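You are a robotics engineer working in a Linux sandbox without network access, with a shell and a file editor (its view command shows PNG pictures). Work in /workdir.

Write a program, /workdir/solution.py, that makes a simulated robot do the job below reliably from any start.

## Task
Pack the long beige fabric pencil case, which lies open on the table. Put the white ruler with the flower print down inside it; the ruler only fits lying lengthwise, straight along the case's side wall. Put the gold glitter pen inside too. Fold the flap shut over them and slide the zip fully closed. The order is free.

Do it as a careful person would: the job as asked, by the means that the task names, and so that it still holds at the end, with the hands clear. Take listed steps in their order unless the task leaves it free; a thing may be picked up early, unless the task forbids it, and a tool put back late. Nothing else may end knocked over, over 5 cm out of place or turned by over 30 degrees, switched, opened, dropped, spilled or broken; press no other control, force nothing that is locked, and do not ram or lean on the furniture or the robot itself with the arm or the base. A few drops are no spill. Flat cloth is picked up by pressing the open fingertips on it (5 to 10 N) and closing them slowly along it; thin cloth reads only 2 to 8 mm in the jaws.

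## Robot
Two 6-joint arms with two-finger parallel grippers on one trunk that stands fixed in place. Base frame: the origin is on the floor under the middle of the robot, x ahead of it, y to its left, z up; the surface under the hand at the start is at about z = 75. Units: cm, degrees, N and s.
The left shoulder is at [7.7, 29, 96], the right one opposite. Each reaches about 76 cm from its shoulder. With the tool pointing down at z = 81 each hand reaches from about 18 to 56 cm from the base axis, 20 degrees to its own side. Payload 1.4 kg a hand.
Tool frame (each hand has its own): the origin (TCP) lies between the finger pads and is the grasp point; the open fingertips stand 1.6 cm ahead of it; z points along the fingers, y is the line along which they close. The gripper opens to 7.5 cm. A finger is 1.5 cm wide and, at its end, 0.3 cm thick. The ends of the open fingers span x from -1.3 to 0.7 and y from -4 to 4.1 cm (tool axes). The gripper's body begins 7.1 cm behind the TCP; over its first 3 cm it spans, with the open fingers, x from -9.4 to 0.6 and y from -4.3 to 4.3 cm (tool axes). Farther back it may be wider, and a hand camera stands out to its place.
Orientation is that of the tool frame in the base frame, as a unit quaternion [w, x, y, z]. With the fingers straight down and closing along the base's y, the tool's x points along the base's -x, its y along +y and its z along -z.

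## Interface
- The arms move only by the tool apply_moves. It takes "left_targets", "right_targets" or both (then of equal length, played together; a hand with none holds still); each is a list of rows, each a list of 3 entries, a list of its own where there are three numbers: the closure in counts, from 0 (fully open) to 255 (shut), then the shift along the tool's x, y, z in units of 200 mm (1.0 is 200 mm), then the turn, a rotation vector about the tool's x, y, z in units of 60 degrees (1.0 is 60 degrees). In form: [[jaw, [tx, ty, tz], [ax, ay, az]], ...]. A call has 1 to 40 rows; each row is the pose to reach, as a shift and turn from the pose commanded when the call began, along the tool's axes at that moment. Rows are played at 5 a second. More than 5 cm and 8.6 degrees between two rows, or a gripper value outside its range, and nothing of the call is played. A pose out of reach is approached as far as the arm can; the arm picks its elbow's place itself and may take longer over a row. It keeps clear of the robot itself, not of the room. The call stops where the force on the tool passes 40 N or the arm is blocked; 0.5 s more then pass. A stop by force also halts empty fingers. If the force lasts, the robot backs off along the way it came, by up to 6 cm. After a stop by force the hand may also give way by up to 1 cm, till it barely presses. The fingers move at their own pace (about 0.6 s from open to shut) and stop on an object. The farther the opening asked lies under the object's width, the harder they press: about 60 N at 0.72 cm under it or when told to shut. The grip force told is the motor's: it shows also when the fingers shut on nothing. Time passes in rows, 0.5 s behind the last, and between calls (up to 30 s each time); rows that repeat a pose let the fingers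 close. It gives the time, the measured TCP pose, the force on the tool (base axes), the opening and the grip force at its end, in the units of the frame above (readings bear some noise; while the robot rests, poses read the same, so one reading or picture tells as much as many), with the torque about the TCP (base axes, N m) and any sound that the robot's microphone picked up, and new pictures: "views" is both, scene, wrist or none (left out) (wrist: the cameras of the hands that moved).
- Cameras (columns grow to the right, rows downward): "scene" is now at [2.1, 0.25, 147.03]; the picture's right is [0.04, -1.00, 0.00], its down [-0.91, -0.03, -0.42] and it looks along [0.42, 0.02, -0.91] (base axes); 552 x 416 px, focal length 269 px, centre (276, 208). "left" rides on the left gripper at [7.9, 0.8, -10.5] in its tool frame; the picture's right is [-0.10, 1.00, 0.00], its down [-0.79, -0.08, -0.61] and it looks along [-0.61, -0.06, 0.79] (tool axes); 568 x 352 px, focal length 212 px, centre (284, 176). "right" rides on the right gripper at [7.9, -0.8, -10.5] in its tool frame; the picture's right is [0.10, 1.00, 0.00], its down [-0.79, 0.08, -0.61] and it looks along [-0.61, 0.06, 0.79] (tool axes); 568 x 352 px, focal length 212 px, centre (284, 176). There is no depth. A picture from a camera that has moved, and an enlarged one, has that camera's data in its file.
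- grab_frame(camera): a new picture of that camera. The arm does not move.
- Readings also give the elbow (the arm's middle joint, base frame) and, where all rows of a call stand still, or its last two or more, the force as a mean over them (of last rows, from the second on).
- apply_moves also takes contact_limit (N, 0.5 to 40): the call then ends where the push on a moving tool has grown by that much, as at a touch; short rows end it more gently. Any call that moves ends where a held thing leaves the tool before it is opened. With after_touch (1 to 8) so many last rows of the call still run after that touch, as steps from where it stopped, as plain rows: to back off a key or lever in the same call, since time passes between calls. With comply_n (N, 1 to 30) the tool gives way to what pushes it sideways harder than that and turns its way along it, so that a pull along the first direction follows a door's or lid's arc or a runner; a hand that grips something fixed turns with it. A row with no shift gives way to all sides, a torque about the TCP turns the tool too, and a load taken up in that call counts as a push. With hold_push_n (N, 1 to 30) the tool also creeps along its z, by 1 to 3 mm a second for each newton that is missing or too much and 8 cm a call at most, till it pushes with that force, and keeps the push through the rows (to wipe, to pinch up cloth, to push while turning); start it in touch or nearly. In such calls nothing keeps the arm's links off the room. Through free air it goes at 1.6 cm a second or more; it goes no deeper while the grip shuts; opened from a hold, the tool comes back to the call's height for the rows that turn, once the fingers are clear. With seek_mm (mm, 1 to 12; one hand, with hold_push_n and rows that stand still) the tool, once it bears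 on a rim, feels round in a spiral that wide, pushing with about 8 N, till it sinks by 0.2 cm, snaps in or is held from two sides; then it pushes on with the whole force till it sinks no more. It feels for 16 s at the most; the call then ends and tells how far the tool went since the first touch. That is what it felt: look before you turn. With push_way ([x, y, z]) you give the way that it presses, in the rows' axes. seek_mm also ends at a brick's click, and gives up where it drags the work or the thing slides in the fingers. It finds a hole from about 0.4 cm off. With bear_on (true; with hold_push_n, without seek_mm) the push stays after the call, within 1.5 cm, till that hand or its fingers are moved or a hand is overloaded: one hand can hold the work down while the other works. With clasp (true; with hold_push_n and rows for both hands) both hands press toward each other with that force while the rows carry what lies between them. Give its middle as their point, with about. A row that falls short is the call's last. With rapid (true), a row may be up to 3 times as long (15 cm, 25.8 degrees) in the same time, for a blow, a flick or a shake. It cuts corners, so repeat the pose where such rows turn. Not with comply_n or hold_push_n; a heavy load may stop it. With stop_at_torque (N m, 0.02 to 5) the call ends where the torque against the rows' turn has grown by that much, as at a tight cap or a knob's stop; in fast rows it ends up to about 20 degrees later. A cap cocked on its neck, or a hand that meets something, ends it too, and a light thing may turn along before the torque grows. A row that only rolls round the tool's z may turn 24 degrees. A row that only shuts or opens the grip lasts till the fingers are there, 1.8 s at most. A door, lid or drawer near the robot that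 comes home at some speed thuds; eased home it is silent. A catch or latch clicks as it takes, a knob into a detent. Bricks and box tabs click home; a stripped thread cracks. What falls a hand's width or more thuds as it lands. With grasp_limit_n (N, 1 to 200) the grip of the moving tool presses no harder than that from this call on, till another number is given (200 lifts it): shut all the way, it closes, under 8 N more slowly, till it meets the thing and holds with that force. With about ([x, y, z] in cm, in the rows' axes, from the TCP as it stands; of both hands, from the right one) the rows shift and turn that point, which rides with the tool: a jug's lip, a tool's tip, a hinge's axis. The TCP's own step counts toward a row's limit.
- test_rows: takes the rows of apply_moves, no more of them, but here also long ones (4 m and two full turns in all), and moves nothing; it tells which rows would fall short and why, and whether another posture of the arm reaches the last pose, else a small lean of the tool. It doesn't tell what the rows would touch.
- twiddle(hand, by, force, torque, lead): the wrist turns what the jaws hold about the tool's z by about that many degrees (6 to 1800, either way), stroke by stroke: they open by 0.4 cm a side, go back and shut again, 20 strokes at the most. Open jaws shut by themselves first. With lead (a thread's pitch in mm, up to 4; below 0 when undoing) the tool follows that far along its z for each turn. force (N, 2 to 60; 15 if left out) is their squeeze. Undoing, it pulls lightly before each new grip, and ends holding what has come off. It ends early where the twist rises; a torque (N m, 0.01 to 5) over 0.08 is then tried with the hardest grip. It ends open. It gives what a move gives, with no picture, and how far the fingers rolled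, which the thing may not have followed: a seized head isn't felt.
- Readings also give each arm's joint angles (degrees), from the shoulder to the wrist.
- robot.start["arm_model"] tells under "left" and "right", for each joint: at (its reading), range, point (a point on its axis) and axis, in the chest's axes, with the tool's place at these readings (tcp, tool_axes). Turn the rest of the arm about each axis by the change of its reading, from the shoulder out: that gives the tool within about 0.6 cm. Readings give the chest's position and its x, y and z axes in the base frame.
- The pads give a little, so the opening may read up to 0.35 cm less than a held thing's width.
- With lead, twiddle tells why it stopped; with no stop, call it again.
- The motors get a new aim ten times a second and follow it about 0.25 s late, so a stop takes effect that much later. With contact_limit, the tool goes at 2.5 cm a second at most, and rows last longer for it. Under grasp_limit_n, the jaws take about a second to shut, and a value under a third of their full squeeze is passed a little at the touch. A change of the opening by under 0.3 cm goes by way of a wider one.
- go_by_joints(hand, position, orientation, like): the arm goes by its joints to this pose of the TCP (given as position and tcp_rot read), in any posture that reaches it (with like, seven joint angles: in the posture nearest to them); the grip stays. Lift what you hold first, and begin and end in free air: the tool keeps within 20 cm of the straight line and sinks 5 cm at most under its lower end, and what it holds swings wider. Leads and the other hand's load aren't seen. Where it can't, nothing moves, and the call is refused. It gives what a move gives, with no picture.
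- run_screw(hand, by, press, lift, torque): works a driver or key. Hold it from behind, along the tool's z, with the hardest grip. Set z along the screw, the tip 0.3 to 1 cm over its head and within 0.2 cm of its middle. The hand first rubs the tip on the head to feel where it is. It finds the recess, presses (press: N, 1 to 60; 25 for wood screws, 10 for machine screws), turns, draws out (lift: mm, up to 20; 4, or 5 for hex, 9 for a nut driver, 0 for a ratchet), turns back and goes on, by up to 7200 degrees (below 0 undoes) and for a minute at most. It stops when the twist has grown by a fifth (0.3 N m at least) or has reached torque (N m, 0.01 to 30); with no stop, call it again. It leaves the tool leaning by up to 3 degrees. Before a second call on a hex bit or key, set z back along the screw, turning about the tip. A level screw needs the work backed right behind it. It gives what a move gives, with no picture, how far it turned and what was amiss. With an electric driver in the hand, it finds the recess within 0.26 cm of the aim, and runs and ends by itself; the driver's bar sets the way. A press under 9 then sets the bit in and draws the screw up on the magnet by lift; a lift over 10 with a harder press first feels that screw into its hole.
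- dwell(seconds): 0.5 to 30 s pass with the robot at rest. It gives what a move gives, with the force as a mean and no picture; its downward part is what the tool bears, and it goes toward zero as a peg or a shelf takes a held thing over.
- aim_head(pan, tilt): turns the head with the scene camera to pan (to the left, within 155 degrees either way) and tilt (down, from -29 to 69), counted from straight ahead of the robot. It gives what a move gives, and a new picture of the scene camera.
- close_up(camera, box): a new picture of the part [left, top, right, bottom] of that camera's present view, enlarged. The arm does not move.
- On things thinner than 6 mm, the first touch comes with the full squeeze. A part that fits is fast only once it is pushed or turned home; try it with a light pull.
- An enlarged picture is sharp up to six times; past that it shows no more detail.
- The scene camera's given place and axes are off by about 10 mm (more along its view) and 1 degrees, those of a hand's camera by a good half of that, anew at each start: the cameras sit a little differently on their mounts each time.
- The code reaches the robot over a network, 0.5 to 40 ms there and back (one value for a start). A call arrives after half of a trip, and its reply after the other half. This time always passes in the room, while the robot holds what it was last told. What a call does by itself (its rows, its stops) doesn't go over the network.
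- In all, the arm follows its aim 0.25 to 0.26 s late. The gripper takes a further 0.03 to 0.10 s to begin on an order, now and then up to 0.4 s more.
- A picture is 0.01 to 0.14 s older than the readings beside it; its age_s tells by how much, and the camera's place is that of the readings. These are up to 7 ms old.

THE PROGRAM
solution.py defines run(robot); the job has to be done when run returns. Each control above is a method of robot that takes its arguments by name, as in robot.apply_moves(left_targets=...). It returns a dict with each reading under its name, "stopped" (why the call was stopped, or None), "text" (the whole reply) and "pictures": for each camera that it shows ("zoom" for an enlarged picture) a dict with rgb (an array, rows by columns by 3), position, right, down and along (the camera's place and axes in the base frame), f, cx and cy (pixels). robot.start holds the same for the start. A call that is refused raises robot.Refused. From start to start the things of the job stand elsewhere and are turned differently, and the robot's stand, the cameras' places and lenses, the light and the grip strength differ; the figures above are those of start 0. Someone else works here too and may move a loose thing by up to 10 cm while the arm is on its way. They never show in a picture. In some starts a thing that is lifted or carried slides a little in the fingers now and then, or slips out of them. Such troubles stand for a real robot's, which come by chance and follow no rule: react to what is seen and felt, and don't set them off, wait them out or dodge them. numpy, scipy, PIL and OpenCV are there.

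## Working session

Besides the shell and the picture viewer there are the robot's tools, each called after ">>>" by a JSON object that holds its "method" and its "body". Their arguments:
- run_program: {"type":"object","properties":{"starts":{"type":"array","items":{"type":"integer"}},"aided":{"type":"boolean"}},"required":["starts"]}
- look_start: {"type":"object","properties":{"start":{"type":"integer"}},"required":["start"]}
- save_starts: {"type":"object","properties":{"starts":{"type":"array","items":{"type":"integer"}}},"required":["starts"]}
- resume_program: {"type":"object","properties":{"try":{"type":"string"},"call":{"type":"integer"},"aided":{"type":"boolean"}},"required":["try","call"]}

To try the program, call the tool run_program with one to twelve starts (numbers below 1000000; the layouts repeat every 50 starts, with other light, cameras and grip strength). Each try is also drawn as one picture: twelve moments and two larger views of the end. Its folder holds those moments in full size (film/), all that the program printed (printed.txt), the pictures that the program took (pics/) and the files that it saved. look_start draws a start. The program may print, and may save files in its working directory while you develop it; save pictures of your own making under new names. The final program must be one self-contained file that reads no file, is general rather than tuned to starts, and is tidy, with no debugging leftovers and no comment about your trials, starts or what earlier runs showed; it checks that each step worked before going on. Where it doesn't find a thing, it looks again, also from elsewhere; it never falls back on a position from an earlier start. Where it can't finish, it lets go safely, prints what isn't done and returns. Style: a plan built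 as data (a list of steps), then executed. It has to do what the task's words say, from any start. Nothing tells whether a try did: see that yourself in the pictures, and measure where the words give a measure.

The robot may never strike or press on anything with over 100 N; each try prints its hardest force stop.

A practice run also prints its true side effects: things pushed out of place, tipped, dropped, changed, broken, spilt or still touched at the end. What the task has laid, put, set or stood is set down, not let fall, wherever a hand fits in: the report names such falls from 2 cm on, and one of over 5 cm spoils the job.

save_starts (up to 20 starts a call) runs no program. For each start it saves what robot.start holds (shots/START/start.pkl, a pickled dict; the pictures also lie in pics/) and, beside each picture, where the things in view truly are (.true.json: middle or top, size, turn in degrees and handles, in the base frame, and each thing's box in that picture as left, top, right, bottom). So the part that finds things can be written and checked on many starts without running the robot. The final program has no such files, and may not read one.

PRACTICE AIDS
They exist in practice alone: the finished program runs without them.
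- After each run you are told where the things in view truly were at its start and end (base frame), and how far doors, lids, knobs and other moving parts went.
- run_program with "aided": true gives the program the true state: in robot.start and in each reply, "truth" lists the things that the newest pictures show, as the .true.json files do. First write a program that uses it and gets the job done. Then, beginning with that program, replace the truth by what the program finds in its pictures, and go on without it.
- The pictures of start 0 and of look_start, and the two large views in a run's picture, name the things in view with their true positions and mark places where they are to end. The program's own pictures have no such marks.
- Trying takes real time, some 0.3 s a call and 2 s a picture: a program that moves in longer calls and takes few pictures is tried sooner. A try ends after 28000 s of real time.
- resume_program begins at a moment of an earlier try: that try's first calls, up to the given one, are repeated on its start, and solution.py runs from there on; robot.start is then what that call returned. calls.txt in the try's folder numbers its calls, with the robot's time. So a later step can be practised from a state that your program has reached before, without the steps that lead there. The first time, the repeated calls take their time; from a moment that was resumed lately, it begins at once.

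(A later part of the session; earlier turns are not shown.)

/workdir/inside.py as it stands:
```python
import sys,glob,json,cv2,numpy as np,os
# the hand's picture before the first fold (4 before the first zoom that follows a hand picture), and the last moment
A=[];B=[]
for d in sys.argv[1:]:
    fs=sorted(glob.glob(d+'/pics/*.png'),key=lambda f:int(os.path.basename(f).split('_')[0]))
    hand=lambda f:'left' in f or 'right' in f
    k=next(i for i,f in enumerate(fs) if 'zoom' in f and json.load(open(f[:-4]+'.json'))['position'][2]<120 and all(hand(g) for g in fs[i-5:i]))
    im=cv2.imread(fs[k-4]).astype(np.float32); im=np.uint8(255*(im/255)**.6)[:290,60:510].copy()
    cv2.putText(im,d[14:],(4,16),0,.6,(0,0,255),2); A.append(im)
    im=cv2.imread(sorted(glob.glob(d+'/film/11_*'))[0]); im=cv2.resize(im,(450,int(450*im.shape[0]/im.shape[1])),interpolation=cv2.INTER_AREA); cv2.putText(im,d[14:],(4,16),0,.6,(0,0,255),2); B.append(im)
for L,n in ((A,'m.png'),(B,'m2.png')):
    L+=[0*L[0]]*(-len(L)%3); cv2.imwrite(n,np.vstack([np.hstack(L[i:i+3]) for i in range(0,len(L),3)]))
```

>>> {"method": "run_program", "body": {"starts": [1647,1648,1649]}}

```text
start 1647: the program ran to its end; ended at 592 s after 403 calls; force stops 0; side effects: none; picture: runs/076_start1647/film.png
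truly, at the start (base frame, cm): floral ruler middle [54.6, 22.5, 75.1], turned 158.0 degrees; pencil case top [43.7, -3.1, 75.3], turned 47.0 degrees; glitter pen middle [54.3, -26.7, 75.6], turned 74.0 degrees; pencil case flap middle [46.0, -5.3, 78.9], turned to 110.0 degrees (shut 0.0, open 110.0); pencil case zip middle [38.5, -8.7, 79.5], slid to 16.0 (shut 0.0, open 16.0); pencil case middle [43.7, -3.1, 77.0], turned 47.0 degrees; key ring middle [51.5, 4.8, 76.9], turned to -0.2 degrees (shut -5.0, open 110.0); rubber stamp middle [65.0, 44.0, 78.9], turned -90.0 degrees; stapler arm middle [65.5, 58.8, 79.1], turned to -0.0 degrees (shut 0.0, open 9.0); zebra bookmark middle [68.3, -17.2, 76.5], turned -90.0 degrees
truly, at the end (base frame, cm): pencil case top [43.6, -2.9, 75.3], turned 49.0 degrees; pencil case flap middle [44.6, -3.7, 78.7], turned to -0.0 degrees (shut 0.0, open 110.0); pencil case zip middle [49.1, 3.5, 79.5], slid to 0.0 (shut 0.0, open 16.0)
truly, parts that move: pencil case flap turns from 0 (shut) to 110 (open) degrees: 110 at the start, -0 to 110 on the way, -0 at the end; pencil case zip slides from 0 (shut) to 160 (open) mm: 160 at the start, -0 to 160 on the way, 0 at the end; key ring turns from -5 (shut) to 110 (open) degrees: -0.2 at the start, -3.5 to -0.2 on the way, -3.5 at the end; stapler arm turns from 0 (shut) to 9 (open) degrees: -0 at the start, -0 to -0 on the way, -0 at the end; pen button slides from 0 (shut) to 4 (open) mm: -0 at the start, -0 to -0 on the way, -0 at the end; letter scale tare button slides from 0 (shut) to 2 (open) mm: -0 at the start, -0 to -0 on the way, -0 at the end
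Trying to put the pen into the case: the pen is not where it was
Trying to put the pen into the case: the pen is not where it was
Trying to put the pen into the case: the pen is not where it was
Trying to put the pen into the case: the pen is not where it was
Trying to put the pen into the case: the pen is not where it was
Trying to put the pen into the case: the pen is not where it was
Trying to put the pen into the case: the pen is not where it was
Trying to put the pen into the case: the pen is not where it was
Trying to put the pen into the case: the pen is not where it was
Trying to put the pen into the case: the pen is not where it was
Trying to put the pen into the case: the pen is not where it was
Trying to put the pen into the case: the pen is not where it was
Trying to put the pen into the case: the pen is not where it was
The ruler and the pen are in the case, and its zip is closed.

start 1648: the program ran to its end; ended at 323 s after 182 calls; force stops 0; side effects: none; picture: runs/076_start1648/film.png
truly, at the start (base frame, cm): floral ruler middle [50.4, 24.5, 75.1], turned 143.0 degrees; pencil case top [39.5, 4.4, 75.3], turned -86.0 degrees; glitter pen middle [46.5, -29.6, 75.6], turned -45.0 degrees; pencil case flap middle [36.3, 4.2, 78.9], turned to 110.0 degrees (shut 0.0, open 110.0); pencil case zip middle [39.1, 11.9, 79.5], slid to 16.0 (shut 0.0, open 16.0); key ring middle [39.8, -6.7, 76.9], turned to -0.2 degrees (shut -5.0, open 110.0); pencil case middle [39.5, 4.4, 77.0], turned -86.0 degrees; zebra bookmark middle [63.3, -17.2, 76.5], turned -90.0 degrees; rubber stamp middle [60.0, 44.0, 78.9], turned -90.0 degrees; bird bookmark middle [65.2, -11.6, 76.5], turned -90.0 degrees; stapler arm middle [60.5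, 58.8, 79.1], turned to -0.0 degrees (shut 0.0, open 9.0); wrapped craft mat middle [63.1, -28.9, 75.1], turned -91.0 degrees; stapler middle [60.5, 59.0, 76.6], turned -84.0 degrees; wrapped notebook middle [67.4, -15.1, 75.8], turned -90.0 degrees
truly, at the end (base frame, cm): floral ruler middle [38.5, 3.8, 75.4], turned 7.0 degrees; pencil case top [39.0, 4.0, 75.3], turned -83.0 degrees; pencil case flap middle [37.8, 3.9, 78.7], turned to -0.0 degrees (shut 0.0, open 110.0); pencil case zip middle [40.0, -4.4, 79.5], slid to 0.0 (shut 0.0, open 16.0)
truly, parts that move: pencil case flap turns from 0 (shut) to 110 (open) degrees: 110 at the start, -0 to 110 on the way, -0 at the end; pencil case zip slides from 0 (shut) to 160 (open) mm: 160 at the start, -0 to 160 on the way, 0 at the end; key ring turns from -5 (shut) to 110 (open) degrees: -0.2 at the start, -4 to -0.2 on the way, -4 at the end; stapler arm turns from 0 (shut) to 9 (open) degrees: -0 at the start, -0 to -0 on the way, -0 at the end; pen button slides from 0 (shut) to 4 (open) mm: -0 at the start, -0 to -0 on the way, -0 at the end; letter scale tare button slides from 0 (shut) to 2 (open) mm: -0 at the start, -0 to -0 on the way, -0 at the end
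The ruler and the pen are in the case, and its zip is closed.

start 1649: the program ran to its end; ended at 409 s after 225 calls; force stops 0; side effects: none; picture: runs/076_start1649/film.png
truly, at the start (base frame, cm): floral ruler middle [44.7, 23.2, 75.1], turned -174.0 degrees; pencil case top [35.7, 2.3, 75.3], turned -91.0 degrees; glitter pen middle [34.2, -14.6, 75.6], turned 116.0 degrees; pencil case flap middle [32.5, 2.4, 78.9], turned to 110.0 degrees (shut 0.0, open 110.0); pencil case zip middle [35.9, 9.9, 79.5], slid to 16.0 (shut 0.0, open 16.0); key ring middle [35.1, -8.8, 76.9], turned to -0.2 degrees (shut -5.0, open 110.0); pencil case middle [35.7, 2.3, 77.0], turned -91.0 degrees; rubber stamp middle [55.0, 39.0, 78.9], turned -90.0 degrees; zebra bookmark middle [58.3, -22.2, 76.5], turned -90.0 degrees; bird bookmark middle [60.2, -16.6, 76.5], turned -90.0 degrees; wrapped notebook middle [62.4, -20.1, 75.8], turned -90.0 degrees; letter scale tare button middle [62.9, 37.5, 76.9], slid to -0.0 (shut 0.0, open 0.2); tape dispenser middle [66.0, 6.5, 78.6], turned -4.0 degrees; wrapped craft mat middle [58.1, -33.9, 75.1], turned -91.0 degrees; stapler arm middle [55.5, 53.8, 79.1], turned to -0.0 degrees (shut 0.0, open 9.0); stapler middle [55.5, 54.0, 76.6], turned -84.0 degrees
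truly, at the end (base frame, cm): pencil case top [35.3, 1.6, 75.3], turned -89.0 degrees; pencil case flap middle [34.1, 1.6, 78.7], turned to -0.0 degrees (shut 0.0, open 110.0); pencil case zip middle [35.5, -6.8, 79.5], slid to 0.0 (shut 0.0, open 16.0); stapler arm middle [55.5, 53.8, 79.1], turned to -0.0 degrees (shut 0.0, open 9.0); rubber stamp middle [55.0, 39.0, 78.9], turned -90.0 degrees; stapler middle [55.5, 54.0, 76.6], turned -84.0 degrees; bear sticky note pack middle [57.6, -43.0, 75.2], turned -90.0 degrees; clear sticky note pack middle [56.7, -63.0, 75.2], turned -90.0 degrees; cat index tab pack middle [59.6, -50.7, 75.2], turned -89.0 degrees; rose badge blank middle [56.0, 67.5, 75.3], turned -90.0 degrees
truly, parts that move: pencil case flap turns from 0 (shut) to 110 (open) degrees: 110 at the start, -0 to 110 on the way, -0 at the end; pencil case zip slides from 0 (shut) to 160 (open) mm: 160 at the start, -0 to 160 on the way, 0 at the end; key ring turns from -5 (shut) to 110 (open) degrees: -0.2 at the start, -4.8 to -0.2 on the way, -4.8 at the end; letter scale tare button slides from 0 (shut) to 2 (open) mm: -0 at the start, -0 to -0 on the way, -0 at the end; stapler arm turns from 0 (shut) to 9 (open) degrees: -0 at the start, -0 to -0 on the way, -0 at the end; pen button slides from 0 (shut) to 4 (open) mm: -0 at the start, -0 to -0 on the way, -0 at the end
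The ruler and the pen are in the case, and its zip is closed.
```

```bash
cd /workdir; timeout 30 python inside.py runs/076_* | tail -3; cmp solution.py final_076.py
```

```text
(no output)
```

View /workdir/m.png

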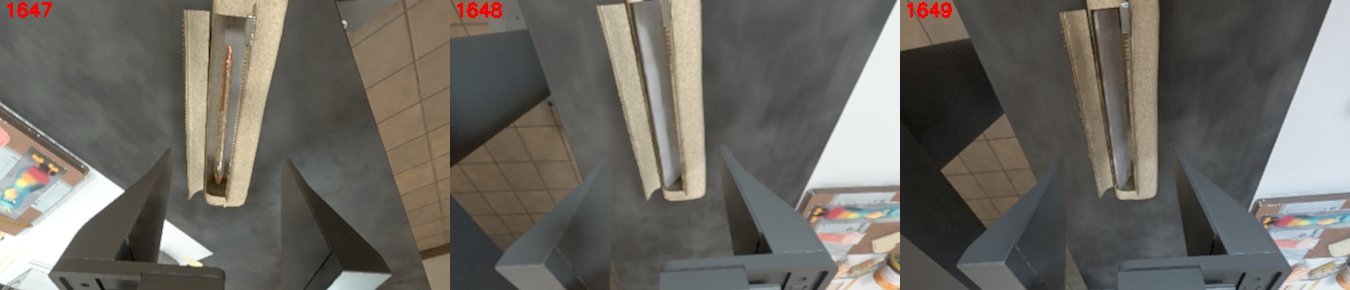

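View /workdir/m2.png

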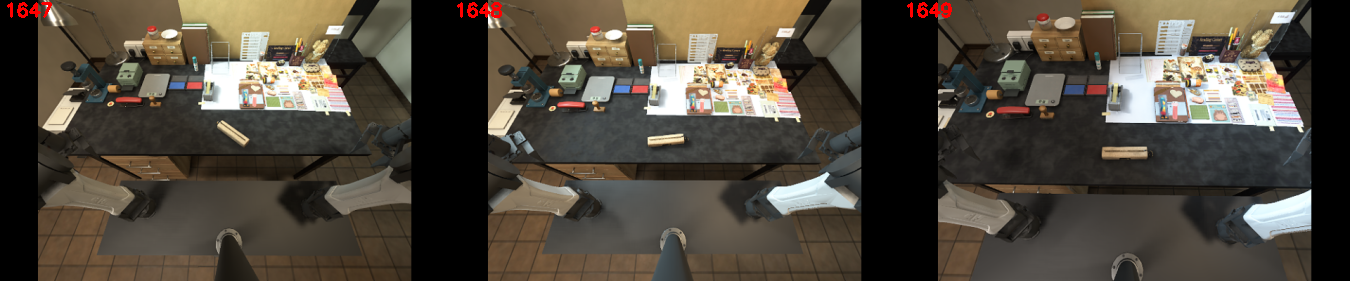

